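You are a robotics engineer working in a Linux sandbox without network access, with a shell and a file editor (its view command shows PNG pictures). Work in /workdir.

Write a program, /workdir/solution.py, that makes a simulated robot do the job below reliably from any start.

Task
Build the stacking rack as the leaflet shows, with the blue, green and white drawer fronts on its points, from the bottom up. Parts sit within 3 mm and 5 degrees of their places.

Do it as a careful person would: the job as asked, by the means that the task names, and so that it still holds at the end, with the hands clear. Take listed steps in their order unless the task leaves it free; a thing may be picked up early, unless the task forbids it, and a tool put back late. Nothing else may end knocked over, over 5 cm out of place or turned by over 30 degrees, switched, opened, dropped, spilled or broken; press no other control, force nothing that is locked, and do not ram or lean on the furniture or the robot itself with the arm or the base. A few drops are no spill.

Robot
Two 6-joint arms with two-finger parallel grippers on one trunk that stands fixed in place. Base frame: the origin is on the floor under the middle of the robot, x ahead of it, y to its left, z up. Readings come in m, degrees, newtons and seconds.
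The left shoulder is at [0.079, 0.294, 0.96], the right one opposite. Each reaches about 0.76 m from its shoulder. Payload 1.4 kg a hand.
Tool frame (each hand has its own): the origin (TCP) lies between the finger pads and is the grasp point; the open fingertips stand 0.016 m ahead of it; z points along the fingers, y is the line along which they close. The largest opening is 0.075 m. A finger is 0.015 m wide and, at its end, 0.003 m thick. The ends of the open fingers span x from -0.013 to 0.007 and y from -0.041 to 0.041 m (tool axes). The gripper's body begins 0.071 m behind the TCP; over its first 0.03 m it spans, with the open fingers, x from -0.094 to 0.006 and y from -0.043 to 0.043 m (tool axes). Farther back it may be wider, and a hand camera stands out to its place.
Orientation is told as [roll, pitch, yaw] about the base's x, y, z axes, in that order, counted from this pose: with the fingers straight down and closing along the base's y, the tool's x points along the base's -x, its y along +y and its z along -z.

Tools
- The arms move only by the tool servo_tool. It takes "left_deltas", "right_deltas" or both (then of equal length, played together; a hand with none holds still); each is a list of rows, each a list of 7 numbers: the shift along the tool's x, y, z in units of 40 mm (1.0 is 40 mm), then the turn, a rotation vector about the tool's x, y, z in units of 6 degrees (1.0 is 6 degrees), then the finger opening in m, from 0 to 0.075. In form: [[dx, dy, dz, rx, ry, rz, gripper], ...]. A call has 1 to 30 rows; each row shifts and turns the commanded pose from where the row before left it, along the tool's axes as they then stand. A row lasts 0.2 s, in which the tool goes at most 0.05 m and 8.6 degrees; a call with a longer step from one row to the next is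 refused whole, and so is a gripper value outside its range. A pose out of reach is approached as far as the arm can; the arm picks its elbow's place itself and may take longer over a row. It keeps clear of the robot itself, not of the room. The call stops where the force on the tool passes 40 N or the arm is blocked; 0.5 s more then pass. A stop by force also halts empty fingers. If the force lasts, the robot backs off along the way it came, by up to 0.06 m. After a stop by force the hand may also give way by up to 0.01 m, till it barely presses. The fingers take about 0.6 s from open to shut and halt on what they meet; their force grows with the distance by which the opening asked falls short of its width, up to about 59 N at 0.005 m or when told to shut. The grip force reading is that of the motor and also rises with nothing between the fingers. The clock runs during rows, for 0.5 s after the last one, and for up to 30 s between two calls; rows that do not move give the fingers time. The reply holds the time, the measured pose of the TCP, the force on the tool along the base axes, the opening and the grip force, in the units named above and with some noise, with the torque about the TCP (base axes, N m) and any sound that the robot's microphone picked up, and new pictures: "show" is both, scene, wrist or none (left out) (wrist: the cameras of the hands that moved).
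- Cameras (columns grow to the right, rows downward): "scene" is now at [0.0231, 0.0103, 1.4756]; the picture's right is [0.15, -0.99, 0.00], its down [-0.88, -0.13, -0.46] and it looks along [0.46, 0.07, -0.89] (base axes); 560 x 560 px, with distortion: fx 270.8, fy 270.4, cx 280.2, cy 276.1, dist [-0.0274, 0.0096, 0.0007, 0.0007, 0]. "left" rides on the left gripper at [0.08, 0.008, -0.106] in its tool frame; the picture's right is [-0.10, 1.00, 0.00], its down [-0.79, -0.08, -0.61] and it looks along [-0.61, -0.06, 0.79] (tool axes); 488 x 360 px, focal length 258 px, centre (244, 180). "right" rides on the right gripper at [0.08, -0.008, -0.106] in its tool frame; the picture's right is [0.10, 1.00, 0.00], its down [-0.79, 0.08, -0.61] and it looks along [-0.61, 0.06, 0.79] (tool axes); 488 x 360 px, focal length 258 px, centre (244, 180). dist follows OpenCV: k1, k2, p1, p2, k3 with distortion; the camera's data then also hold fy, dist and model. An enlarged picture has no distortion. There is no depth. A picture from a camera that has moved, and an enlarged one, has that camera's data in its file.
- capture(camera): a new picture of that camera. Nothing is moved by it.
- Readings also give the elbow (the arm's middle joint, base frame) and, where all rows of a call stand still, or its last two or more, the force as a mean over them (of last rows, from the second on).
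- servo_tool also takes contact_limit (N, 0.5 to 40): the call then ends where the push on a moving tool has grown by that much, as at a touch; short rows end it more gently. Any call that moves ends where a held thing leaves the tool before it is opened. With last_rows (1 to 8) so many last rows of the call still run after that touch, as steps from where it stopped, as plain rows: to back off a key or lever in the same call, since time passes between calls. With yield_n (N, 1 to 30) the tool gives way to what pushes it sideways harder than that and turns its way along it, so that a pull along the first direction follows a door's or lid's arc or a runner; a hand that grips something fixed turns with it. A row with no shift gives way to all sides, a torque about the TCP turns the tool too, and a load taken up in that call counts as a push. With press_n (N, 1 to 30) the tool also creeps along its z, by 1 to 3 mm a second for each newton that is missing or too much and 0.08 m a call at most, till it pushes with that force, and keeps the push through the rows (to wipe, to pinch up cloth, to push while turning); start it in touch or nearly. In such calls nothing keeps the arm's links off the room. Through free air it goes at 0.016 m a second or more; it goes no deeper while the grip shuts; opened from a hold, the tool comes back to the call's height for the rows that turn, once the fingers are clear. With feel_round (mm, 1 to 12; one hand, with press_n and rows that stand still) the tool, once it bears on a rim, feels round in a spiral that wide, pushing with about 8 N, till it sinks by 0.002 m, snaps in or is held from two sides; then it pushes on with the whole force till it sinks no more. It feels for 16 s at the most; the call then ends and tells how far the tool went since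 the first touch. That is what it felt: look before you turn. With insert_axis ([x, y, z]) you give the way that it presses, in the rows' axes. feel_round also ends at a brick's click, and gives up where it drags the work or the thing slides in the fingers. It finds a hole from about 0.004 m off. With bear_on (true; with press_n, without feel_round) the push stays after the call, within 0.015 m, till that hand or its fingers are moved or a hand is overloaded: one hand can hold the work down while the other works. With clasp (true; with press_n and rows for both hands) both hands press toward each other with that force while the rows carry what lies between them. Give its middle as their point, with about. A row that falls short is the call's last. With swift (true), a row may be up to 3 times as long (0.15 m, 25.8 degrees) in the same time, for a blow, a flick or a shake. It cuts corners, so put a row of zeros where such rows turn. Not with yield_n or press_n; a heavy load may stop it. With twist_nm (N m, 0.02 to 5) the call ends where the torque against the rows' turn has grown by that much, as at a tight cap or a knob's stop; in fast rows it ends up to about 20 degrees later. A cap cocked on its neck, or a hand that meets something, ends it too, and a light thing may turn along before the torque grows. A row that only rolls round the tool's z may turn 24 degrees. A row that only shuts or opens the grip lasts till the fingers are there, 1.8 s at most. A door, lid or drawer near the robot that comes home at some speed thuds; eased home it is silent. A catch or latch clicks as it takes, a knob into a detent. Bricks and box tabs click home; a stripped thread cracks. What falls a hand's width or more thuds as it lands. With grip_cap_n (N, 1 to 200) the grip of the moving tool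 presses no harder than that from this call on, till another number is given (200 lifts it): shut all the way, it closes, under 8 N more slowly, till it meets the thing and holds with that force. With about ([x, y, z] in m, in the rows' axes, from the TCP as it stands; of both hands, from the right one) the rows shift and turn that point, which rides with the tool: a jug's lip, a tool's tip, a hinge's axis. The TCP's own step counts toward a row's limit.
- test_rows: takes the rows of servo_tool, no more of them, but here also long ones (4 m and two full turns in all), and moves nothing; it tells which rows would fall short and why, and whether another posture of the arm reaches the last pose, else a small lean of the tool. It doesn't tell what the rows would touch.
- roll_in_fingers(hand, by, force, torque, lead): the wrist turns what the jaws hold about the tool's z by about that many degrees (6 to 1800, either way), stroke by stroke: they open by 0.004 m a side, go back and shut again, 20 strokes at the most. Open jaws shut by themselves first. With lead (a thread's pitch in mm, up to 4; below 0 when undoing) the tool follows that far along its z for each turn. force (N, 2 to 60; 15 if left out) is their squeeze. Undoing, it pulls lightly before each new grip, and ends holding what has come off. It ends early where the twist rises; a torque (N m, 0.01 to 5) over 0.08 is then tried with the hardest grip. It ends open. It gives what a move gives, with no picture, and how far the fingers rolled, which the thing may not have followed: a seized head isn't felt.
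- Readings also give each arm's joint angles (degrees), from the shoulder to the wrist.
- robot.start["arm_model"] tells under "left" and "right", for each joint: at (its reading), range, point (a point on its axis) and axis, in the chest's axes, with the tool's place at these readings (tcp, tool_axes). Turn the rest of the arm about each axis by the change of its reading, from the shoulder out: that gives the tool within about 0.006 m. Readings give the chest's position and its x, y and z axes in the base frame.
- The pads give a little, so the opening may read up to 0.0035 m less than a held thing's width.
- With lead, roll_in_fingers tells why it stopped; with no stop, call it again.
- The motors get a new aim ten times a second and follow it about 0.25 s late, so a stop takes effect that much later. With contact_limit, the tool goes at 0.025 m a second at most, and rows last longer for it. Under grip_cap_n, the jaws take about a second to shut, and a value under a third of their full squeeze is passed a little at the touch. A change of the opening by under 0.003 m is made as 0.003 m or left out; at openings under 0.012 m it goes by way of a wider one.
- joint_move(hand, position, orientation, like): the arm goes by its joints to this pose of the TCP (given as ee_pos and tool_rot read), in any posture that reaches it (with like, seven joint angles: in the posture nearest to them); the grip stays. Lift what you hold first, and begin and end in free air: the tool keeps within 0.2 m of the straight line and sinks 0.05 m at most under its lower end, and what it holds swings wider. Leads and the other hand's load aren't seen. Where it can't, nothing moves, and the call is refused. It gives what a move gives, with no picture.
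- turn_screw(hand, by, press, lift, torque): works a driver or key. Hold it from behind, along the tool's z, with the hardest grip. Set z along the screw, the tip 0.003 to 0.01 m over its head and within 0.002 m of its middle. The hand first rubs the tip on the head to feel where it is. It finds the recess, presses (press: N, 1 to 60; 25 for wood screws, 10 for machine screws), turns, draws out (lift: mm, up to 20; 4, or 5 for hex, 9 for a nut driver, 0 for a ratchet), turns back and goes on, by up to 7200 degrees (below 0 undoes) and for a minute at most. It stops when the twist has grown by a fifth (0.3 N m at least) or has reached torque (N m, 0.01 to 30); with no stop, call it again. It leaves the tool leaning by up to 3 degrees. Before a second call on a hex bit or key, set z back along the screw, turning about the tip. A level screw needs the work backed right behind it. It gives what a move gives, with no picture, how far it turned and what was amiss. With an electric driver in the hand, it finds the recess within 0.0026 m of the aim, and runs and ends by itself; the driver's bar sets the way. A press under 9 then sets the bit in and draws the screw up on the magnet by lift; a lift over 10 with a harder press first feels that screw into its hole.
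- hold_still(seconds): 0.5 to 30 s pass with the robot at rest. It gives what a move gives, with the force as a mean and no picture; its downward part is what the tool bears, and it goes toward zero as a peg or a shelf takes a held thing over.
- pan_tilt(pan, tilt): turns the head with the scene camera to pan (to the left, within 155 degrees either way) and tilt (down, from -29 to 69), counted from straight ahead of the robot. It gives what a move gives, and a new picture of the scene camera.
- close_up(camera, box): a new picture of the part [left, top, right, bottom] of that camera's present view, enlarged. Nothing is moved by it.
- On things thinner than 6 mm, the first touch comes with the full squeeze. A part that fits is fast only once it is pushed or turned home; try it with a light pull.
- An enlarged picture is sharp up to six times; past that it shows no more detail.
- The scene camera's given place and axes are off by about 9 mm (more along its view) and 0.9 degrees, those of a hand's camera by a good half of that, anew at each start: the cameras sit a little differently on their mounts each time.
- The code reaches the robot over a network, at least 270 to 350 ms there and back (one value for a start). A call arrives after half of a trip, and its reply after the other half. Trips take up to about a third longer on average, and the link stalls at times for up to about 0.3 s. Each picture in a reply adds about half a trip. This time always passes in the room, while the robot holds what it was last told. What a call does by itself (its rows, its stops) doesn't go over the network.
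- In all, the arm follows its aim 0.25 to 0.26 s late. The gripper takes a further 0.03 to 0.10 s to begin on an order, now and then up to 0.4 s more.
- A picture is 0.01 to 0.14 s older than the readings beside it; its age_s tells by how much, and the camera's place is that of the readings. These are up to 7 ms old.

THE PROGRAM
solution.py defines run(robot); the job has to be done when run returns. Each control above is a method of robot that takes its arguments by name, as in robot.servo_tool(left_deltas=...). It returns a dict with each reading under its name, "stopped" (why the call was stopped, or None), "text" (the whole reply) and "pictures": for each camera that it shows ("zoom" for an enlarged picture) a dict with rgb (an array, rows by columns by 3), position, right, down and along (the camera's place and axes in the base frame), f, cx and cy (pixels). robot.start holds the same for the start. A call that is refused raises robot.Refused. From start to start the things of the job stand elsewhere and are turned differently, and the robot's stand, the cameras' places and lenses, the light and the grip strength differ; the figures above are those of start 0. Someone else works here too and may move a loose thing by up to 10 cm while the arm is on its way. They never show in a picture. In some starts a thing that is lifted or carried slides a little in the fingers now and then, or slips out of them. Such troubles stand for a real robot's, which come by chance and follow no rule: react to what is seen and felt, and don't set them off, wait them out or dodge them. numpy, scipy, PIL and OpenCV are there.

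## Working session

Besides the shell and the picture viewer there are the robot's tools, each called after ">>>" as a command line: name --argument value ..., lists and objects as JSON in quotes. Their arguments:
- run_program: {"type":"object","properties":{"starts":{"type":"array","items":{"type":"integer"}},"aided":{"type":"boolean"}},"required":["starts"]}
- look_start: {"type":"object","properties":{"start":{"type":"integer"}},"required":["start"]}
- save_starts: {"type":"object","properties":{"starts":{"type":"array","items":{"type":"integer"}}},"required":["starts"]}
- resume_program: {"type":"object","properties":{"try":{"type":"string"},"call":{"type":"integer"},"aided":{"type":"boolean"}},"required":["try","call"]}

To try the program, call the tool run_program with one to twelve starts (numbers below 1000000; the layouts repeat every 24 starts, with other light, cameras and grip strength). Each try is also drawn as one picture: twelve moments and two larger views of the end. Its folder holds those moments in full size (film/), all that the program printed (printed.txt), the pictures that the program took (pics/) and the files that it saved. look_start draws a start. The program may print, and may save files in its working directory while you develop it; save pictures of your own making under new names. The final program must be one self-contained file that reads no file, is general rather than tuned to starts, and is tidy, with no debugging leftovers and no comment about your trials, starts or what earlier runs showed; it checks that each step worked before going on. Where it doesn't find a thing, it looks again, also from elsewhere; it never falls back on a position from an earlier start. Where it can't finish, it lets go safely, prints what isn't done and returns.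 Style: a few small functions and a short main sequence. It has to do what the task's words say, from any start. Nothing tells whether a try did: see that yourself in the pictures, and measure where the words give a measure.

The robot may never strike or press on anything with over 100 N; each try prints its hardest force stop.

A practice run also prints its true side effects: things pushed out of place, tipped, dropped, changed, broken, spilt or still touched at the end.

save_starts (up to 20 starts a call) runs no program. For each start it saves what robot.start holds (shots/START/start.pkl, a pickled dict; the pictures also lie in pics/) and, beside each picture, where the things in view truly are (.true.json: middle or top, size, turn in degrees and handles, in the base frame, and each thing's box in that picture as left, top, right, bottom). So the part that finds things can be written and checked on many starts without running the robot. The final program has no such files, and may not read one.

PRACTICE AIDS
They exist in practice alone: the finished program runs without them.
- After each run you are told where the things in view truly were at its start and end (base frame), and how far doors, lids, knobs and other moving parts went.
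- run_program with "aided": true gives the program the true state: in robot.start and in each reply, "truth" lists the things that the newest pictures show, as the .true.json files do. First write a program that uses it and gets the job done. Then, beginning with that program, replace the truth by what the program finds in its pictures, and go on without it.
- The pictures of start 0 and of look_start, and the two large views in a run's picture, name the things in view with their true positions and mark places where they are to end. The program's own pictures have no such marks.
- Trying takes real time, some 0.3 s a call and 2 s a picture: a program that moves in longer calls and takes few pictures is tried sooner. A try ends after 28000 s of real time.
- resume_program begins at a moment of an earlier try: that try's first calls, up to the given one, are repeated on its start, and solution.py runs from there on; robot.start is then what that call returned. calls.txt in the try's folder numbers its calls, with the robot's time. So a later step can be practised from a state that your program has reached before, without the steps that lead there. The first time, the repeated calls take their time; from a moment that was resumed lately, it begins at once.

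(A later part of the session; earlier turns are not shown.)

```bash
cd /workdir/src; cat g_arm.py; cat e_world.py
```

```text
# ---------------------------------------------------------------- the arms

STIFFNESS = np.array([80, 80, 80, 10, 10, 10.0])            # N m a radian
SHAKE = np.outer([0.8, -0.62, 0.46, -0.32, 0.2, -0.1, 0], [1, 0, 0, 0, 1, 1]) * DEG  # frees joints from friction
LEANS = np.arange(-40, 20) * DEG
STRAIGHT = 15 * DEG                                         # with a straighter elbow the arm is unsteady
CRUISE = 0.11                                               # over the table; clears a standing post
WEIGHTS = {'front': 2.6, 'post': 0.6, 'rail': 0.25, 'tie': 0.3, 'base': 0.0}  # N


def ball_row(a, b, radius):
    """Balls that fill the space between two centres (mm)."""
    count = 1 + int(np.ceil(norm(np.subtract(b, a)) / (1.4 * radius)))
    return np.c_[np.linspace(a, b, count), np.full(count, radius)] * MM


FINGER = np.concatenate([ball_row((6.5 - r, r, z), (back + r, r, z), r) for z, back, r in (
    (14.3, -6.5, 1.7), (10.5, -10, 2.2), (5.5, -14, 2.9), (-1, -19, 3.7), (-9, -26, 4.9), (-19, -36, 6.5),
    (-32, -52, 9.5), (-50, -92, 14))])
HAND = np.concatenate([*(ball_row((-6, y, -77), (-85, y, -77), 14) for y in (-33, -11, 11, 33)),
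                       ball_row((-44, 0, -110), (-44, 0, -175), 30), ball_row((-85, -15, -97), (-85, 15, -97), 15),
                       ball_row((-5, 0, -122), (65, 0, -122), 9), ball_row((86, -8, -122), (86, 8, -122), 15)])
LINKS = {2: ball_row((0, 0, 0), (0, 0, 252), 38),
         3: np.r_[ball_row((-45, 0, 74), (-80, 0, 74), 32), ball_row((-45, 0, 30), (-45, 0, 30), 35)]}


def place_balls(poses, balls):
    centres = apply(poses, balls[:, :3])
    return np.concatenate([centres, np.broadcast_to(balls[:, 3:], centres.shape[:-1] + (1,))], -1)


def hand_balls(opening):
    finger = FINGER + [0, opening / 2, 0, 0]
    return np.r_[finger, finger * [1, -1, 1, 1], HAND]


class Arm:
    """One arm: where its tool truly is, and how to bring it somewhere.

    Joint angles are those of the readings; poses are true ones.
    """

    def __init__(self, robot, world, side):
        self.robot, self.world, self.side, self.held = robot, world, side, None
        belief, start = world.belief, robot.start
        self.linkage = Linkage(start['arm_model'][side], np.array(start['chest position']))
        self.root = Frame(belief, None, np.eye(4), spread(2, 2, 2, 0.1, 0.1, 0.1))
        self.offset, self.drift = Angles(belief, np.eye(6) * (2.5 * DEG) ** 2), Angles(belief, DRIFT)
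        self.aim = self.reading(start)
        self.q, self.width = self.linkage.inverse(self.aim), start[side + '_grip_width']
        self.opening, self.lag = self.width, np.zeros(6)
        mount = invert(self.aim) @ camera_pose(start['pictures'][side])
        self.camera = Frame(belief, self, mount, spread(4, 4, 5, 0.7, 0.7, 0.7))
        self.home = np.array([90 if side == 'left' else -90, 0, 80, 80, 0, 0]) * DEG

    def reading(self, reply):
        pose = shift(*reply[self.side + '_ee_pos'])
        pose[:3, :3] = Rotation.from_euler('xyz', reply[self.side + '_tool_rot'], degrees=True).as_matrix()
        return pose @ turn(1, np.pi)

    def true(self, q):
        return q + self.offset.value + self.drift.value

    def pose(self, q=None):
        return self.root.pose() @ self.linkage.forward(self.true(self.q if q is None else q))

    def jacobian(self):
        out = self.root.jacobian()
        out[:, self.offset.slot] = out[:, self.drift.slot] = adjoint(self.root.pose()) @ self.linkage.screws(self.true(self.q))
        return out

    def joints(self, poses):
        return self.linkage.inverse(invert(self.root.pose()) @ poses) - self.true(0)

    def room(self, q):
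        """The angle that is left to the nearest joint limit, or to a nearly straight elbow."""
        straight = np.minimum(q, self.true(q))[..., 2] - self.linkage.bend - STRAIGHT
        return np.minimum(np.minimum(q - self.linkage.low, self.linkage.high - q).min(-1), straight)

    def allowed(self, q):
        """The nearest joint angles that may be asked for."""
        lack = np.maximum(self.linkage.bend + STRAIGHT - DEG - q[..., 2:3], 0)
        return np.clip(q + lack * [0, -0.5, 1, -0.5, 0, 0], self.linkage.low + 1.5 * DEG, self.linkage.high - 1.5 * DEG)

    def nearest(self, poses):
        """Joint angles for poses in free air; to reach them, the tool leans about its TCP as little as will do."""
        x, y, z = np.moveaxis(poses[..., None, :3, 3], -1, 0)
        pivots = shift(x, y, z) @ turn(2, np.arctan2(y - self.linkage.hub[1], x - self.linkage.hub[0]))
        q = self.joints(pivots @ turn(1, LEANS) @ invert(pivots) @ poses[..., None, :, :])
        best = (np.abs(LEANS) + 8 * np.maximum(4 * DEG - self.room(q), 0)).argmin(-1)
        return self.allowed(np.take_along_axis(q, best[..., None, None], -2)[..., 0, :])

    def balls(self, q, opening, load=NO_BALLS):
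        """The space that the arm takes up, with a load that is given in the tool's axes."""
        frames = [self.root.pose() @ frame for frame in self.linkage.frames(self.true(q))]
        return np.concatenate([place_balls(frames[-1], np.r_[hand_balls(opening), load]),
                               *(place_balls(frames[link], balls) for link, balls in LINKS.items())], -2)

    def space(self, q, opening):
        """The arm's balls, each with a margin that grows with its distance from the fingers."""
        balls = self.balls(q, opening)
        far = norm(balls[..., :3] - self.pose(q)[..., None, :3, 3])
        balls[..., 3] += np.clip(0.06 * far - 2 * MM, 0, 0.012)
        return balls

    def droop(self, q):
        """How far the held part's weight bends each joint."""
        if not self.held:
            return np.zeros(6)
        force, centre = WEIGHTS[self.held.kind] * Z, (self.pose(q) @ self.held.local)[:3, 3]
        return self.linkage.screws(self.true(q)).T @ np.r_[force, np.cross(centre, force)] / STIFFNESS

    def lead(self, q):
        """Where to aim so that the tool, with its lag and load, comes to rest at those joint angles."""
        pose = self.linkage.forward(self.allowed(q) + self.droop(q))
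        pose = upright(pose) @ from_step(self.lag) @ invert(upright(pose)) @ pose
        return self.linkage.forward(self.allowed(self.linkage.inverse(pose)))

    def learn(self, goal, share, most):
        """Adds a share of the tool's miss to the lag, up to the most in shift and in turn."""
        miss = np.r_[(goal - self.pose())[:3, 3], to_step(goal @ invert(self.pose()))[3:]]
        self.lag = np.clip(self.lag + share * miss, -np.repeat(most, 3), np.repeat(most, 3))

    def drive(self, path, opening=None, rest=1, show=False):
        """Follows joint angles row by row. Gives the reply."""
        if any(self.room(q) < -30 * DEG for q in path):
            raise Trouble(f'the way leads out of the {self.side} arm\'s reach')
        self.opening = np.clip(self.opening if opening is None else opening, 0, 0.075)
        rows = []
        for aim in map(self.lead, path):
            while norm(to_step(invert(self.aim) @ aim)) > 1e-6:
                step = to_step(invert(self.aim) @ aim)
                step /= np.ceil(max(norm(step[:3]) / 0.048, norm(step[3:]) / (8.3 * DEG)))
                rows.append([*(step[:3] / 0.04), *(step[3:] / (6 * DEG)), self.opening])
                self.aim = self.aim @ from_step(step)
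        rows += [[0, 0, 0, 0, 0, 0, self.opening]] * max(rest, not rows)
        for first in range(0, len(rows), 30):
            deltas = {self.side + '_deltas': np.array(rows[first:first + 30], float).tolist()}
            reply = self.robot.servo_tool(**deltas, show='wrist' if show and first + 30 >= len(rows) else 'none')
            self.sense(reply)
            if reply['stopped'] or 'out of reach' in reply['text']:
                self.regain(reply)
                raise Trouble(f"the {self.side} arm fell short: {reply['stopped'] or 'out of reach'}")
        self.world.brush(place_balls(self.pose(), hand_balls(self.width)))
        return reply

    def sense(self, reply):
        q = self.linkage.inverse(self.reading(reply))
        keep = np.exp(-np.abs(q - self.q).max() / (30 * DEG) - 0.01)
        self.drift.value *= keep
        self.world.belief.loosen(self.drift, (1 - keep ** 2) * DRIFT, keep)
        self.q, self.width = q, reply[self.side + '_grip_width']

    def regain(self, reply):
        """After a stop the robot's aim is unknown, so it is set to where the tool stands."""
        self.aim = self.reading(reply)
        with contextlib.suppress(self.robot.Refused):
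            self.sense(self.robot.joint_move(hand=self.side, position=reply[self.side + '_ee_pos'],
                                             orientation=reply[self.side + '_tool_rot'],
                                             like=reply[self.side + '_joint angles']))

    def sweep(self, a, b, step=0.035):
        """Joint angles that lead evenly from one posture to another."""
        poses = self.linkage.forward(np.linspace(a, b, 6))
        steps = np.array([to_step(invert(one) @ other) for one, other in zip(poses, poses[1:])])
        count = int(np.ceil(5 * max(norm(steps[:, :3]).max(), 0.3 * norm(steps[:, 3:]).max(), 1e-6) / step))
        return np.linspace(a, b, count + 1)[1:]

    def route(self, goal, opening):
        """A path to the goal's joint angles that keeps clear of everything."""
        solids, load = self.world.solids(self.held), NO_BALLS
        if self.held:
            load = apply(self.held.local, self.held.shape.edges[::3, :3])
            load = np.c_[load, np.full(len(load), MM)]
        ends = self.pose(np.array([self.q, goal]))[:, :3, 3]

        @functools.cache
        def tightest(a, b):
            path = self.sweep(a, b, 0.015)
            away = norm(self.pose(path)[:, None, :3, 3] - ends).min(1)
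            gaps = self.world.clearance(self.balls(path, opening, load), solids).min(1)
            return gaps[gaps < 0.35 * away - 2 * MM].min(initial=np.inf)

        def stations(q):
            out = turn(2, q[0])[:3, 0]
            moves = np.array([up * Z - back * out for up in (0, 0.03, 0.06, 0.1, 0.15, 0.21) for back in (0, 0.06, 0.14)])
            found = np.r_[[q], self.nearest(shift(*moves[1:].T) @ self.pose(q))]
            balls = self.balls(found, opening, load)
            low = np.maximum(self.world.table.pose()[2, 3] + CRUISE - (balls[..., 2] - balls[..., 3]).min(1), 0)
            brink = np.maximum(0.08 - self.world.inland[cells(self.pose(found)[:, :3, 3])], 0) * bool(self.held)
            return zip(norm(moves) + 5 * low * (norm(ends[0, :2] - ends[1, :2]) > 0.06) + 2 * brink, found)

        pairs = sorted(itertools.product(stations(self.q), stations(goal)), key=lambda pair: pair[0][0] + pair[1][0])
        for gap, ((_, a), (_, b)) in itertools.product((0.022, 0.01, 0.003, -0.003), pairs):
            if all(tightest(tuple(one), tuple(other)) > gap for one, other in ((self.q, a), (b, goal), (a, b))):
                return np.concatenate([self.sweep(self.q, a), self.sweep(a, b), self.sweep(b, goal)])
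        raise Trouble(f'the {self.side} arm has no clear path')

    def travel(self, goal, opening=None):
        self.drive(self.route(goal, max(self.width, opening or 0)), opening)

    def hover(self, goal, learning):
        """Comes down on the goal from just above it, and learns by how much the tool lags."""
        down = self.allowed(self.joints(shift(z=np.linspace(8 * MM, 0, len(SHAKE))) @ goal))
        reply = self.drive(np.r_[self.sweep(self.q, down[0], 0.025), down + SHAKE], show=True)
        self.learn(goal, learning, (15 * MM, 3 * DEG))
        return reply

    def plumb(self, goal, start, end, step, show=False):
        """Moves upright between two heights over the goal, and at the end no longer bears what it holds."""
        heights = np.linspace(start, end, 2 + int(abs(end - start) / step))[1:]
        path = self.joints(shift(z=heights) @ goal)
        return self.drive(np.r_[path, path[-1] - np.outer([0.5, 1], self.droop(path[-1]))], show=show)

    def rise(self, height):
        """Goes straight up, slowly at first, as far as the joints allow."""
        heights = np.r_[3, 6, 10, 15, 21, 28, np.arange(40, 200, 15)] * MM
        self.drive(self.nearest(shift(z=heights[heights <= height + MM]) @ self.pose()))

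    def grip(self, opening):
        self.drive([], opening, rest=3)

    def picture(self):
        """A reply with a picture that is taken once the arm is at rest."""
        return self.drive([], show=True)

    def fingers(self):
        """The balls of the hand that can be in its camera's view."""
        return place_balls(self.pose(), hand_balls(self.width)[:2 * len(FINGER) + 24])

    def view(self, reply):
        return View(reply['pictures'][self.side], self.camera)

    def look(self, reply, doubts=(), limit=0.5):
        """Brings the world up to date with the hand camera's picture in the reply."""
        return self.world.observe(self.view(reply), self.fingers(), doubts, limit)


# ---------------------------------------------------------------- the table and what is on it

FRONTS = ['blue front', 'green front', 'white front']
STOCK = ['base', *FRONTS, *['tie'] * 2, *['rail'] * 6, *['post'] * 8]
NO_BALLS = np.zeros((0, 4))
BRUSHED = spread(1.8, 1.8, 0, 0, 0, 0.8)
DRIFT = np.diag((np.array([0.15, 0.15, 0.2, 0.25, 0.25, 0.25]) * DEG) ** 2)     # of the joints' errors with posture
CELL = 3 * MM
GRID = np.stack(np.meshgrid(np.arange(0.12, 0.98, CELL), np.arange(-0.75, 1.1, CELL), indexing='ij'), -1)


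def cells(points):
    """Index of the grid cells under the points."""
    index = np.round((points[..., :2] - GRID[0, 0]) / CELL).astype(int)
    return tuple(np.moveaxis(np.clip(index, 0, np.array(GRID.shape[:2]) - 1), -1, 0))


class World:
    """The parts, and the work of keeping their poses in step with the pictures."""

    def __init__(self):
        self.belief = Belief()
        self.table = Frame(self.belief, None, shift(z=0.74), spread(0, 0, 10, 0, 0, 0))
        self.parts = [Part(self.table, name) for name in STOCK]
        self.base = self.parts[0]
        self.inland = self.leeway = np.ones(GRID.shape[:2], np.float32)

    def known(self, *but):
        return [part for part in self.parts if part.found and part not in but]

    def missing(self):
        return [part for part in self.parts if not part.found]

    def loose(self, *but):
        return [part for part in self.known(self.base, *but) if not part.step]

    def solids(self, *but):
        return Solids(part.placed() for part in self.known(*but))

    def clearance(self, balls, solids):
        """The gap around each ball: to the table, to the solids, and to tall strange things."""
        centres, radii = balls[..., :3], balls[..., 3]
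        height = centres[..., 2] - self.table.pose()[2, 3]
        strange = np.hypot(self.leeway[cells(centres)] - 8 * MM, np.maximum(height - 0.35, 0))
        return np.minimum(np.minimum(height, strange), solids.distance(centres, 0.07)) - radii

    def brush(self, balls):
        """Allows for a small shift of each part that the balls may have touched."""
        for part in filter(Part.slides, self.known(self.base)):
            if (Solids([part.placed()]).distance(balls[:, :3], 0.07) - balls[:, 3]).min() < 1.5 * MM:
                self.belief.loosen(part, part.doubt(BRUSHED))

    def relation(self, view, part):
        """Jacobian and covariance of the part's pose as the camera sees it."""
        jacobian = adjoint(invert(part.pose())) @ (part.jacobian() - view.camera.jacobian())
        return jacobian, jacobian @ self.belief.cov @ jacobian.T

    def register(self, view, outlines, unknown, doubt):
        """Aligns the given parts roughly, all at once. If that goes badly, the unknown may be off by the doubt."""
        if sum(len(points) for points, _ in outlines.values()) < 40:
            return
        lead = min(outlines, key=lambda part: np.trace(self.relation(view, part)[1][:3, :3]))
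        moves = {part: invert(lead.pose()) @ part.pose() for part in outlines}
        points = np.concatenate([apply(moves[part], outlines[part][0]) for part in outlines])
        tangents = np.concatenate([outlines[part][1] @ moves[part][:3, :3].T for part in outlines])
        every = 1 + len(points) // 400
        outline = lead.pose(), points[::every], tangents[::every]
        jacobian, cov = self.relation(view, lead)
        share, step = view.fit(*outline, cov, cov)[:2]
        if share < 0.8 and doubt.any():
            cov = cov + jacobian[:, unknown.slot] @ doubt @ jacobian[:, unknown.slot].T
            wide = view.fit(*outline, cov, cov)
            if wide[0] > max(share + 0.05, 0.55):
                self.belief.loosen(unknown, doubt)
                step = wide[1]
        slopes = view.linearise(*outline)[2]
        gram = np.einsum('ijk,ijl->kl', slopes, slopes) / len(slopes)
        self.belief.fuse(jacobian, gram, gram @ step)

    def align(self, view, part, outline, doubt=None, near=False):
        """Fits one part; if that goes badly, it is sought as far off as the doubt. Gives the share that matched."""
        jacobian, cov = self.relation(view, part)
        share, _, information, pull = view.fit(part.pose(), *outline, cov, spread(2, 2, 2, 1, 1, 1) if near else cov)
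        if doubt is None and not near and part.slides() and len(outline[0]) >= 40:
            doubt = part.doubt(3 * BRUSHED)
        if doubt is not None and share < 0.88:
            wide = view.fit(part.pose(), *outline, cov + doubt, cov + doubt)
            if wide[0] > max(share + 0.08, 0.55):
                self.belief.loosen(part, doubt)
                share, _, information, pull = wide
        if share > 0.4:
            self.belief.fuse(jacobian, information, pull)
        return share

    def observe(self, view, balls=NO_BALLS, doubts=(), limit=0.5):
        """Updates everything from one picture. Gives the matched share of each part in sight."""
        def outlines(parts):
            solids = self.solids()
            drawn = {part: view.outline(*part.placed(), solids, balls) for part in parts}
            return {part: outline for part, outline in drawn.items() if len(outline[0]) >= 14}

        near = [part for part in self.known() if norm((part.pose() - view.camera.pose())[:3, 3]) < limit]
        resting = outlines(part for part in near if part.parent in (self.table, self.base))
        rack = {part: outline for part, outline in resting.items() if part is self.base or not part.slides()}
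        arm = view.camera.parent
        self.register(view, resting, *(arm.drift, 8 * DRIFT) if arm else (view.camera, 0 * DRIFT))
        self.register(view, rack, self.base, 3 * BRUSHED)
        seen = outlines(near)
        order = sorted(seen, key=lambda part: (part in doubts, -len(seen[part][0])))
        shares = {part: self.align(view, part, seen[part], dict(doubts).get(part)) for part in order}
        for part, share in shares.items():
            part.misses = 0 if share > 0.45 else part.misses + (share < 0.3 and len(seen[part][0]) >= 40)
        return shares
```

```bash
cd /workdir/src; cat b_shapes.py c_filter.py d_vision.py
```

```text
# ---------------------------------------------------------------- the parts' shapes (mm)
# An edge is sampled in rows of: point, tangent, the normals of its two faces, and a radius that
# is not zero only where it is the outline of a round surface, whose place depends on the view.
# A solid is a row of: centre, half sizes, and the radius that rounds it as seen from above.

def edge_line(a, b, normal_a=0 * Z, normal_b=0 * Z):
    count = max(2, int(norm(np.subtract(b, a)) / 4))
    points = np.linspace(a, b, count + 2)[1:-1]
    return np.c_[points * MM, np.tile(np.r_[unit(np.subtract(b, a)), normal_a, normal_b, 0], (count, 1))]


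def rounded(edges, radius):
    """The outlines of the surfaces that lie at the radius around the edges."""
    return [edge + side * radius * MM * np.eye(13)[12] for edge in edges for side in (-1, 1)]


def frustum_edges(foot, top):
    """The edges between two four-cornered outlines that run anticlockwise."""
    foot, top = np.array(foot, float), np.array(top, float)
    sides = unit(np.cross(np.roll(foot, -1, 0) - foot, top - foot))
    return [edge for i in range(4) for edge in (edge_line(foot[i - 1], foot[i], -Z, sides[i - 1]),
                                                edge_line(top[i - 1], top[i], Z, sides[i - 1]),
                                                edge_line(foot[i], top[i], sides[i - 1], sides[i]))]


def slab_edges(length, width, height, inset=0.0):
    corners = np.array([[1, 1, 0], [-1, 1, 0], [-1, -1, 0], [1, -1, 0]]) * [length / 2 - inset, width / 2 - inset, 0]
    return frustum_edges(corners + inset * Z, corners + (height - inset) * Z)


def ring_edge(x, y, z, radius, slope_a, slope_b):
    """A circle between two faces; a slope is the angle of a face's normal above the horizon."""
    angles = np.linspace(0, 2 * np.pi, int(8 + 1.6 * radius), endpoint=False)
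    out = np.c_[np.cos(angles), np.sin(angles), 0 * angles]
    normals = [out * np.cos(slope * DEG) + Z * np.sin(slope * DEG) for slope in (slope_a, slope_b)]
    return np.c_[(out * radius + [x, y, z]) * MM, np.cross(Z, out), normals[0], normals[1], 0 * angles]


def barrel_edges(x, y, low, high, radius):
    return rounded([edge_line((x, y, low), (x, y, high))], radius)


def pin_edges(x, y, low, high):
    return [*barrel_edges(x, y, low, high - 2, 5), ring_edge(x, y, high - 1.7, 5, 0, 45),
            ring_edge(x, y, high, 3.3, 90, 90)]


def point_edges(x):
    corners = np.array([X, Y, -X, -Y])
    return frustum_edges(8.1 * corners + [x, 0, 12], 1.7 * corners + [x, 0, 22])


def hole_edges(x):
    return [ring_edge(x, 0, 12, 5.4, 90, 90), ring_edge(x, 0, 0, 5.4, -90, -90)]


def slab(length, width, height):
    return [0, 0, height / 2, length / 2, width / 2, height / 2, 0]


def rod(x, y, low, high, radius):
    return [x, y, (low + high) / 2, 0, 0, (high - low) / 2, radius]


class Shape:
    """The solids and edges of a kind of part, and balls that cover its body."""

    def __init__(self, solids, edges):
        self.solids, self.edges = np.array(solids) * MM, np.concatenate(edges)
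        half = self.solids[0, 3:5] + self.solids[0, 6]
        counts = np.ceil(half / (15 * MM)).astype(int)
        x, y = (np.linspace(-1, 1, 2 * n + 1)[1::2] * size for n, size in zip(counts, half))
        z = np.arange(6 * MM, 2 * self.solids[0, 5], 26 * MM)
        self.ground = np.array([[*centre, (half / counts).max()] for centre in itertools.product(x, y, z)])


def tipped(axis, angle, middle, height):
    """The pose of a part that has tipped over about the axis, with its middle at that height."""
    return shift(z=height * MM) @ turn(axis, angle * DEG) @ shift(z=-middle * MM)


PINS = [(x, y) for x in (-85, 85) for y in (-64, 64)]
POINTS = (-28.5, 28.5)
SHAPES = {
    'base': Shape([slab(230, 176, 20), *(rod(x, y, 20, 48, 5) for x, y in PINS)],
                  [*rounded(slab_edges(230, 176, 20, 2), 2), *(edge for x, y in PINS for edge in pin_edges(x, y, 20, 48))]),
    'rail': Shape([slab(158, 26, 12), *(rod(x, 0, 12, 22, 5) for x in POINTS)],
                  [*slab_edges(158, 26, 12), *hole_edges(-64), *hole_edges(64),
                   *(edge for x in POINTS for edge in point_edges(x))]),
    'tie': Shape([slab(200, 25, 12)], [*slab_edges(200, 25, 12), *hole_edges(-85), *hole_edges(85)]),
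    'post': Shape([rod(0, 0, 0, 62, 11), rod(0, 0, 62, 90, 5)],
                  [*barrel_edges(0, 0, 0, 62, 11), ring_edge(0, 0, 0, 11, -90, 0), ring_edge(0, 0, 19, 11, 0, 0),
                   ring_edge(0, 0, 62, 11, 0, 90), *pin_edges(0, 0, 62, 90)]),
    'front': Shape([slab(240, 90, 18), rod(0, 0, 18, 42, 11)],
                   [*rounded([*slab_edges(240, 90, 18, 2), ring_edge(0, 0, 40, 9, 0, 90)], 2),
                    *barrel_edges(0, 0, 29, 40, 11), ring_edge(0, 0, 18, 8, 0, 0)]),
}
TIPPED = {'rail': [tipped(0, angle, 6, 13) for angle in (90, -90, 138.5, -138.5)], 'tie': [tipped(0, 90, 6, 12.5)],
          'post': [tipped(1, angle, 31, 11) for angle in (90, -90)]}


# ---------------------------------------------------------------- what is known, and how well

class Belief:
    """The shared covariance of all unknowns; each unknown owns six numbers of it."""

    def __init__(self):
        self.cov = np.zeros((0, 0))
        self.unknowns = []

    def add(self, unknown, cov):
        unknown.belief, unknown.slot = self, slice(len(self.cov), len(self.cov) + 6)
        self.unknowns.append(unknown)
        self.cov = np.pad(self.cov, (0, 6))
        self.loosen(unknown, cov)

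    def loosen(self, unknown, cov, keep=1.0):
        """Keeps a share of what was known of the unknown, and adds doubt."""
        self.cov[unknown.slot] *= keep
        self.cov[:, unknown.slot] *= keep
        self.cov[unknown.slot, unknown.slot] += cov

    def fuse(self, jacobian, information, pull):
        cross = self.cov @ jacobian.T
        gain = cross @ np.linalg.inv(np.eye(6) + information @ jacobian @ cross)
        self.cov -= gain @ information @ cross.T
        self.cov = (self.cov + self.cov.T) / 2
        for unknown in self.unknowns:
            unknown.correct(gain[unknown.slot] @ pull)


class Angles:
    """Six unknown joint errors."""

    def __init__(self, belief, cov):
        self.value = np.zeros(6)
        belief.add(self, cov)

    def correct(self, step):
        self.value = self.value + step


class Frame:
    """An unknown pose, given in its parent's axes."""

    def __init__(self, belief, parent, local, cov):
        self.parent, self.local = parent, local
        belief.add(self, cov)

    def correct(self, step):
        if step.any():
            self.local = self.local @ from_step(step)

    def pose(self):
        return self.parent.pose() @ self.local if self.parent else self.local

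    def jacobian(self):
        """How the unknowns move this frame."""
        out = self.parent.jacobian() if self.parent else np.zeros((6, len(self.belief.cov)))
        out[:, self.slot] += adjoint(self.pose())
        return out

    def carry(self, cov, axes):
        """A covariance that is given at another pose, in this frame's own terms."""
        move = adjoint(invert(self.pose()) @ axes)
        return move @ cov @ move.T

    def attach(self, parent, pose, cov, axes):
        self.parent, self.local = parent, invert(parent.pose()) @ pose
        self.belief.loosen(self, self.carry(cov, axes), keep=0.0)


class Part(Frame):
    """A part of the rack. It is loose, held by an arm, or fitted on the base for a step."""

    def __init__(self, table, name):
        super().__init__(table.belief, table, np.eye(4), np.zeros((6, 6)))
        self.name, self.kind = name, name.split()[-1]
        self.shape = SHAPES[self.kind]
        self.found, self.step, self.misses, self.laid = False, None, 0, False

    def placed(self):
        return self.shape, self.pose()

    def tipped(self):
        return bool(self.pose()[2, 2] < 0.5)

    def lost(self):
        return not self.step and (self.misses > 1 or not self.found)

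    def slides(self):
        """Whether it lies on something with no pin or finger to hold it."""
        return type(self.parent) in (Frame, Part) and (self.kind == 'front' or not self.step)

    def doubt(self, cov):
        """A covariance that is given in upright axes, in the part's own terms."""
        return self.carry(cov, upright(self.pose()))


class Solids:
    """The solids of some shapes, at their poses."""

    def __init__(self, placed):
        placed = list(placed)
        self.poses = np.array([pose @ shift(*row[:3]) for shape, pose in placed for row in shape.solids]).reshape(-1, 4, 4)
        self.sizes = np.array([row[3:] for shape, _ in placed for row in shape.solids]).reshape(-1, 4)

    def distance(self, points, limit):
        """Signed distance from each point to the nearest solid, up to the limit."""
        flat = points.reshape(-1, 3)
        best = np.full(len(flat), limit)
        for pose, size in zip(self.poses, self.sizes):
            reach = np.abs(pose[:3, :3]) @ (size[:3] + size[3] * (X + Y)) + limit
            near = np.flatnonzero(np.abs(flat[:, 2] - pose[2, 3]) < reach[2])
            near = near[(np.abs(flat[near, :2] - pose[:2, 3]) < reach[:2]).all(1)]
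            if len(near):
                x, y, z = (np.abs((flat[near] - pose[:3, 3]) @ pose[:3, :3]) - size[:3]).T
                best[near] = np.minimum(best[near], corner_distance(corner_distance(x, y) - size[3], z))
        return best.reshape(points.shape[:-1])

    def hide(self, eye, points):
        """Which points lie behind a solid, as seen from the eye."""
        hidden = np.zeros(len(points), bool)
        for pose, size in zip(self.poses, self.sizes):
            start, rays = (eye - pose[:3, 3]) @ pose[:3, :3], (points - eye) @ pose[:3, :3] + 1e-12
            half = size[:3] + size[3] * (X + Y) - 0.8 * MM
            a, b = (-half - start) / rays, (half - start) / rays
            enter, leave = np.minimum(a, b).max(1).clip(0), np.maximum(a, b).min(1).clip(None, 1)
            hit = enter < leave
            if size[3] and hit.any():
                nearest = np.clip(-(rays[:, :2] @ start[:2]) / norm(rays[:, :2]) ** 2, enter, leave)
                hit &= norm(start[:2] + nearest[:, None] * rays[:, :2]) < half[0]
            hidden |= hit
        return hidden


def corner_distance(a, b):
    return np.hypot(np.maximum(a, 0), np.maximum(b, 0)) + np.minimum(np.maximum(a, b), 0)


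# ---------------------------------------------------------------- matching edges

class View:
    """A pinhole picture and the frame of the camera that took it."""

    def __init__(self, picture, camera):
        self.rgb, self.camera, self.f = np.ascontiguousarray(picture['rgb']), camera, picture['f']
        self.centre = np.array([picture['cx'], picture['cy']]) - 0.5
        self.size = np.array(self.rgb.shape[1::-1])
        sample = self.rgb[::4, ::4]
        mix = np.array([[1, 1, 1], [3, 0, -3], [-2, 4, -2]]) / (3 * np.median(sample[sample > 0]))
        self.colour = cv2.transform(self.rgb.astype(np.float32), mix.astype(np.float32))
        self.faint, self.gaps = self.find_edges()

    def find_edges(self):
        """The contrast that counts as an edge, and for eight directions the way to the nearest one."""
        smooth = cv2.GaussianBlur(self.colour, (0, 0), 0.8)
        dx, dy = (cv2.Sobel(smooth, -1, *order, scale=1 / 8) for order in ((1, 0), (0, 1)))
        xx, yy, xy = (np.einsum('ijk,ijk->ij', a, b) for a, b in ((dx, dx), (dy, dy), (dx, dy)))
        strength, angle = np.sqrt(xx + yy), np.arctan2(2 * xy, xx - yy) / 2
        faint = max(0.012, 2.2 * float(np.percentile(strength[::3, ::3][strength[::3, ::3] > 0], 35)))
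        gradient = [(np.minimum(strength / faint, 200) * 100 * f(angle)).astype(np.int16) for f in (np.cos, np.sin)]
        ridge = cv2.Canny(*gradient, 100, 160, L2gradient=True) > 0
        gaps = []
        for direction in np.arange(8) * np.pi / 8:
            along = ridge.copy()
            along[ridge] = np.abs(np.cos(angle[ridge] - direction)) > 0.92
            gap = cv2.distanceTransform((~along).astype(np.uint8), cv2.DIST_L2, 3)
            gaps.append(np.minimum(4 * gap, 255).astype(np.uint8))
        return faint, np.array(gaps)

    def project(self, local):
        """Pixels of points that are given in the camera's axes."""
        return local[..., :2] / np.maximum(local[..., 2:], 1e-3) * self.f + self.centre

    def shows(self, pixels, border=4):
        return ((pixels > border) & (pixels < self.size - 1 - border)).all(-1)

    def outline(self, shape, pose, solids, balls):
        """Points and tangents, in the shape's axes, of its edges that this view should show."""
        eye = self.camera.pose()
        points, tangents, normal_a, normal_b, radius = np.split(shape.edges, [3, 6, 9, 12], 1)
        sight = (invert(pose) @ eye)[:3, 3] - points
        offsets = radius * unit(np.cross(tangents, sight))
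        points, normals = points + offsets, np.array([normal_a, normal_b])
        widths = (normals * sight).sum(-1) * self.f * 10 * MM / norm(sight) ** 2
        keep = np.where(radius[:, 0], ((normals * offsets).sum(-1) >= 0).all(0), widths.max(0) > 2)
        keep &= ~((widths > 0.4) & (widths < 2)).any(0)
        keep &= norm(np.cross(tangents, unit(sight))) > 0.3
        world = apply(pose, points)
        keep &= self.shows(self.project(apply(invert(eye), world)))
        keep[keep] = ~solids.hide(eye[:3, 3], world[keep])
        if keep.any() and len(balls):
            rays, offsets = world[keep] - eye[:3, 3], balls[:, :3] - eye[:3, 3]
            nearest = np.clip(rays @ offsets.T / norm(rays)[:, None] ** 2, 0, 1)
            keep[keep] = (norm(nearest[..., None] * rays[:, None] - offsets) > balls[:, 3] + 2 * MM).all(1)
        return points[keep], tangents[keep]

    def linearise(self, pose, points, tangents):
        """Pixels, edge normals, and how a small motion of the pose moves the pixels."""
        relative = invert(self.camera.pose()) @ pose
        local = apply(relative, points)
        lens = np.zeros((len(points), 2, 3))
        lens[:, 0, 0] = lens[:, 1, 1] = 1
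        lens[:, :, 2] = -local[:, :2] / local[:, 2:]
        lens = lens * (self.f / local[:, 2, None, None]) @ relative[:3, :3]
        normals = unit(np.einsum('ijk,ik->ij', lens, tangents))[:, ::-1] * [1, -1]
        return self.project(local), normals, np.concatenate([lens, np.cross(points[:, None], lens)], 2)

    def search(self, pose, points, tangents, cov):
        """The motion of the pose, within the covariance, that best lays the points on edges."""
        every = 1 + len(points) // 120
        pixels, normals, slopes = self.linearise(pose, points[::every], tangents[::every])
        root = np.linalg.cholesky(cov + 1e-14 * np.eye(6))
        slopes = slopes @ root
        gram = np.einsum('ijk,ijl->kl', slopes, slopes) / len(slopes)
        reach = np.sqrt(np.trace(gram))
        if reach < 1.0:
            return np.zeros(6)
        directions = np.round(np.arctan2(normals[:, 1], normals[:, 0]) / np.pi * 8).astype(int) % 8
        random = np.random.default_rng(0)
        tries = random.standard_normal((int(np.clip(200 * reach, 300, 3000)), 6)) * 1.2
        tries[0] = 0
        for blur in np.geomspace(max(reach / 3, 1.2), 1.0, 2 + int(1.5 * np.log2(reach))):
            moved = (pixels + 0.5).astype(np.float32) + (tries @ slopes.reshape(-1, 6).T).reshape(len(tries), -1, 2)
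            u, v = (np.clip(moved[..., i], 0, self.size[i] - 1).astype(np.int32) for i in (0, 1))
            closeness = np.exp(-0.5 * (np.arange(256) / 4 / blur) ** 2)
            scores = closeness[self.gaps[directions, v, u]].mean(1) - 0.004 * norm(tries) ** 2
            best = tries[np.argsort(-scores)[:20]]
            scatter = np.linalg.cholesky(np.linalg.inv(4 * np.eye(6) + 4 * gram / blur ** 2))
            tries = np.r_[best, np.repeat(best, 20, 0) + random.standard_normal((400, 6)) @ scatter.T]
        return root @ best[0]

    def nearest_edges(self, pixels, normals, reach):
        """For each pixel, the way along its normal to the best edge; NaN where there is none."""
        steps = np.arange(-reach - 2.5, reach + 2.6, 0.5)
        spots = (pixels[:, None, None] + steps[:, None, None] * normals[:, None, None]
                 + np.array([-1.2, 0, 1.2])[:, None] * (normals[:, ::-1] * [1, -1])[:, None, None])
        spots = spots.reshape(len(pixels), -1, 2).astype(np.float32)
        profile = cv2.remap(self.colour, spots, None, cv2.INTER_LINEAR, borderMode=cv2.BORDER_REPLICATE)
        profile = profile.reshape(len(pixels), len(steps), 3, 3).mean(2)
        slope = 2 * norm(gaussian_filter1d(profile, 1.4, axis=1, order=1))
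        before, here, after = slope[:, :-2], slope[:, 1:-1], slope[:, 2:]
        peaks = (here > before) & (here >= after) & (here > self.faint) & (np.abs(steps[1:-1]) <= reach)
        ways = steps[1:-1] + 0.25 * (before - after) / np.minimum(before - 2 * here + after, -1e-9)
        best = (peaks * here * np.exp(-(steps[1:-1] / reach) ** 2)).argmax(1)
        return np.where(peaks.any(1), ways[np.arange(len(pixels)), best], np.nan)

    def fit(self, pose, points, tangents, cov, search_cov):
        """Fits the pose to the picture: the share of points on edges, the motion, and its evidence."""
        step = self.search(pose, points, tangents, search_cov)
        for reach, tolerance in ((3, 1.0), (2, 0.6), (2, 0.5)):
            pixels, normals, slopes = self.linearise(pose @ from_step(step), points, tangents)
            misses = self.nearest_edges(pixels, normals, reach)
            matched = np.isfinite(misses)
            slopes = np.einsum('ij,ijk->ik', normals, slopes)[matched]
            wanted = misses[matched] + slopes @ step
            noise = (0.25 ** 2 + (norm(slopes[:, :3]) * 0.15 * MM) ** 2) * max(3, matched.sum() / 12)
            for _ in range(3):
                weights = 1 / noise / (1 + ((wanted - slopes @ step) / tolerance) ** 2)
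                information, pull = (slopes.T * weights) @ slopes, (slopes.T * weights) @ wanted
                step = cov @ np.linalg.solve(np.eye(6) + information @ cov, pull)
        share = np.exp(-0.5 * (wanted - slopes @ step) ** 2).sum() / len(points)
        return share, step, information, pull
```

```bash
cd /workdir/dev; ls; cat hooks.py full.py; cat sm.sh lg.sh mf.sh; cat tb.py; ls /workdir /workdir/tries 2>/dev/null | tail -60
```

```text
aims.py
an1.py
an10.py
an11.py
an12.py
an13.py
an14.py
an15.py
an16.py
an17.py
an2.py
an3.py
an4.py
an5.py
an6.py
an7.py
an8.py
an9.py
base_exp.py
build.py
cal1.py
cal2.py
cal3.py
cal4.py
calls.py
dbgroute.py
dims.py
dims2.py
e1.py
e10.py
e2.py
e3.py
e4.py
e5.py
e6.py
e7.py
e8.py
e9.py
ed.py
fake.py
fit0.py
fric.py
full.py
hooks.py
jt.py
kin.py
layout.pkl
lg.sh
lib.py
maps.npz
meas.py
meas2.py
mf.sh
mont.py
off.py
ortho.py
plot.py
pre.py
reach.py
relayout.py
replay.py
sim.py
sites.py
sm.sh
st.py
stiff.py
t1.py
t2.py
tb.py
tb2.py
tb3.py
tee.py
tie1.py
tip.py
tq.py
tq2.py
tq3.py
tr.py
x1.py
x2.py
x3.py
x4.py
x5.py
x6.py
x7.py


# ======================= development hooks
import pickle as _pk, time as _tm, os as _os, traceback as _tb
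np.set_printoptions(precision=2, suppress=True, linewidth=200)
_LOG = open('dev.log', 'w') if not globals().get('REPLAY') else None
def log(*a):
    print('[%d]' % Rec.n, *a, file=_LOG, flush=True)
class Rec:
    n = 0; seen = {}
    def __init__(s, robot):
        s._r = robot; s.start = robot.start; s.Refused = robot.Refused; s.truth = robot.start.get('truth')
        s._f = open('calls.pkl', 'wb') if not globals().get('REPLAY') else None
        s._save('start', {}, robot.start); Rec.me = s
    def _save(s, name, k, r):
        if s._f:
            r = dict(r)
            if 'pictures' in r: r['pictures'] = {c: {a: b for a, b in p.items() if a != 'rgb'} for c, p in r['pictures'].items()}
            _pk.dump((name, k, r), s._f); s._f.flush()
    def __getattr__(s, name):
        def f(**k):
            r = getattr(s._r, name)(**k); Rec.n += 1; s._save(name, k, r); s.last = r
            if r.get('truth'):
                s.truth = r['truth']
                for o in s.truth: Rec.seen[o['name'].split()[0 if 'front' in o['name'] else -1]] = o.get('centre')
            if r.get('stopped') or 'sound' in r.get('text', ''): log('STOP/SOUND', r.get('stopped'), [l for l in r['text'].split('\n') if 'sound' in l])
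            return r
        return f
_observe = World.observe
def observe(self, view, balls=NO_BALLS, doubts=(), limit=0.5):
    before = view.camera.pose(); held = [p for p in self.known() if isinstance(p.parent, Arm)]; hb = [p.local for p in held]
    out = _observe(self, view, balls, doubts, limit); d = to_step(invert(before) @ view.camera.pose())
    log('  see cam%.1fmm/%.2f' % (norm(d[:3]) / MM, norm(d[3:]) / DEG), ' '.join('%s%s:%.2f' % ('*' * (p in doubts), tag(p), s) for p, s in out.items()),
        *['inhand %s' % (to_step(invert(b) @ p.local) / [MM, MM, MM, DEG, DEG, DEG]).round(1) for p, b in zip(held, hb)])
    if globals().get('ON_VIEW'): ON_VIEW(self, view, balls, out)
    return out
World.observe = observe
def tag(p): return p.name[:2] + str(p.slot.start // 6 - 1)
class _P(_pk.Pickler):
    def persistent_id(s, o):
        if isinstance(o, type) and globals().get(o.__name__) is o: return o.__name__
        if isinstance(o, Rec): return 'ROBOT'
class _U(_pk.Unpickler):
    def persistent_load(s, i): return getattr(Rec, 'me', None) if i == 'ROBOT' else globals()[i]
def snapshot(job):
    if not globals().get('REPLAY'):
        _os.makedirs('snap', exist_ok=True)
        with open('snap/%04d.pkl' % (Rec.n + Rec.base), 'wb') as f: _P(f).dump(job)
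def restore(path):
    with open(path, 'rb') as f: return _U(f).load()
Rec.base = 0
def _say(name,text):
    f=globals()[name]
    def g(*a,**k):
        log('>>',name,text(*a,**k),'t=%.0f'%Rec.me.last.get('time',0) if hasattr(Rec.me,'_r') and 'last' in vars(Rec.me) else ''); return f(*a,**k)
    globals()[name]=g
def _pitch(T): return np.degrees(np.arccos(-T[2,2]))
_say('clasp',lambda hold,part:'%s %s cost %.1f skew %d pitch %.0f at %s grip %s head %.0f'%(hold.arm.side,tag(part),hold.cost,hold.span>hold.width,_pitch(part.pose()@hold.pose),part.pose()[:3,3].round(3),(hold.grips.poses[hold.row][:3,3]/MM).round(),bearing(hold.pose[:,1])/DEG%180-90))
_say('put',lambda arm,frame,seat,*a,**k:'%s %s'%(tag(arm.held),(frame.pose()@seat)[:3,3].round(3)))
_say('pull',lambda arm,rail,p,h,way:'%s %s %s'%(tag(rail),p,way))
_say('drag',lambda hold,part,P:(lambda goal:'%s %d'%((goal-part.pose())[:3,3],(bearing(goal[:,0])-bearing(part.pose()[:,0]))/DEG))(P[-1]))
_say('press',lambda hold,part,seat:tag(part))
_say('release',lambda arm,*a,**k:'width %.1f'%(arm.width/MM))
_say('detect_rack',lambda *a:'')
_misfit=misfit
def misfit(part,seat):
    out=_misfit(part,seat); log('  misfit %.1f %.1f'%(out[0]/MM,out[1]/MM)); return out
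_print=print
def print(*a,**k):
    if 'file' not in k: log('!!',*a); a=('[%d]'%Rec.n,*a)
    _print(*a,**k)
def _snap(name):
    f=getattr(Job,name)
    def g(self,*a,**k):
        if name in('fit','move_base','rescue'): snapshot(self)
        log('==',name,'done',sum(s.done() for s in self.steps))
        if name=='inspect': _fronts(self,'wrist')
        out=f(self,*a,**k)
        if name=='inspect': _fronts(self,'head'); log('  offs',*['%s %s'%(tag(s.part),((invert(s.seat)@s.part.local)[:3,3]/MM).round(1)) for s in a[0]],out)
        if name=='survey' and self.world.missing(): log('MISSING',*map(tag,self.world.missing()))
        return out
    setattr(Job,name,g)
def _fronts(job,what):
    p=[s.part for s in job.steps if s.kind=='front' and s.part]
    if not p or p[-1].parent is not job.base: return
    p=p[-1]; t=Rec.seen; k=p.name.split()[0]; s=''
    if k in t and 'base' in t: s='true %s'%((np.array(t[k])-t['base'])@job.base.pose()[:3,:2]*1000).round(1)
    log('FRONT',what,tag(p),(p.local[:2,3]/MM).round(1),s)
for _n in ('inspect','fit','move_base','rescue','survey','seek'): _snap(_n)
_run=run
RESUME=None
def run(robot):
    robot=Rec(robot)
    try:
        if RESUME:
            job=restore(RESUME); Rec.base=int(RESUME[-8:-4])
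            try: globals().get('PRELUDE',lambda job:0)(job); job.build()
            finally: job.finish()
        else: _run(robot)
    except Exception:
        log(_tb.format_exc()); print('CRASH',_tb.format_exc()[-200:])
    finally:
        log('END calls',Rec.n,'cpu %.0f'%_tm.process_time())
#!/bin/bash
# short story of runs
for d in /workdir/runs/$1; do echo "=== $(basename $d)"; python3 - $d <<'P'
import sys,re
out=[];n=0
for l in open(sys.argv[1]+'/dev.log'):
    m=re.match(r'\[(\d+)\] (.*)',l)
    if not m: continue
    n,t=m.groups(); w=t.split()
    if w[:2]==['>>','clasp']: out.append('\n'*0+'[%s]%s:%s%s'%(n,w[2][0].upper(),w[3],'s'*int(w[7])))
    elif w[:2]==['>>','put']: out.append('>'); tries=0
    elif w[:1]==['misfit']: out[-1]+='.'; last=w[1]+'/'+w[2]
    elif w[:2] in(['>>','drag'],['>>','pull'],['>>','press'],['>>','topple']): out.append('[%s]'%n+t[3:].upper().split('T=')[0])
    elif w[:1]==['!!']: out.append('[%s]'%n+t.replace('Trouble: ','').replace('the ','')[:90])
    elif w[:2]==['FRONT','head']: out.append('{%s}'%t[11:].replace('  ',' ').replace('[ ','['))
    elif w[:2] in(['==','seek'],['>>','detect_rack']) or w[0]=='MISSING': out.append('[%s]'%n+t[:40])
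    elif w[:2]==['==','survey']: out.append('S')
    elif w[0] in('STOP/SOUND','END','FINAL'): out.append('[%s]'%n+t[:24]+'..'+t[45:90] if w[0]!='END' else t)
print(' '.join(out))
P
done
#!/bin/bash
# lg.sh RUN from to [width]: compact log
awk -F'[][]' -v a=$2 -v b=$3 '$2>=a && $2<=b' /workdir/runs/$1/dev.log | sed 's/inhand/ih/; s/  */ /g' | cut -c1-${4:-150}
#!/bin/bash
# mf.sh RUN from to: misfits only
awk -F'[][]' -v a=$2 -v b=$3 '$2>=a && $2<=b' /workdir/runs/$1/dev.log | grep -v " see " | sed 's/  */ /g; s/ misfit //' | cut -c1-110 | tr '\n' ' '; echo
"""tb.py KIND RUN..: estimated misfit (seat axes, x = ahead of the camera) at the last hover and when seated"""
from replay import *
kind=sys.argv[1]; np.set_printoptions(precision=1,suppress=True,linewidth=200)
for run in sys.argv[2:]:
    d=glob.glob(f'/workdir/runs/{run}')[0]
    G={'REPLAY':True}; exec(compile(open(d+'/solution.py').read(),'s','exec'),G); G['log']=lambda *a:None; G['_print']=lambda *a,**k:None
    put=G['put']; mis=G['misfit']; H=[]
    def misfit(part,seat):
        if part.kind==kind and isinstance(part.parent,G['Arm']) and S.get('on'):
            a=part.parent; base=a.world.base; seats=base.pose()@S['seat']@G['GRIPS'][kind].turns; T=part.pose(); s=seats[G['norm']((seats-T)[:,:3,0]).argmin()]
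            f=G['unit'](np.cross(a.pose()[:3,1]*[1,1,0],[0,0,1])); f*=np.sign(f@(T[:3,3]-a.camera.pose()[:3,3])); l=np.cross([0,0,1],f); e=(T-s)[:3,3]*1e3; r=G['to_step'](T@np.linalg.inv(s))[3:]/G['DEG']
            H.append((G['Rec'].n,np.array([e@f,e@l,e[2],r[2],r@l])))
        return mis(part,seat)
    S={}
    def put2(arm,frame,seat,descent):
        S.update(on=frame is arm.world.base,seat=seat); H.clear()
        try: return put(arm,frame,seat,descent)
        finally:
            if H:
                ends=[i for i in range(len(H)) if i==len(H)-1 or H[i+1][0]>H[i][0]+1]
                print(run[-3:],H[0][0],'p%.0f'%np.degrees(np.arccos(-arm.pose()[2,2])),' | '.join('%s>%s'%(H[i-1][1][[0,1,3]],H[i][1]) for i in ends[-3:]).replace('  ',' ').replace('[ ','['),flush=True)
            S['on']=False
    G['put']=put2; G['misfit']=misfit
    try: G['run'](Fake(d))
    except End: pass
/workdir:
dev
lay
pics
runs
shots
solution.py
src
src_017
src_019
src_021
start0
v
```

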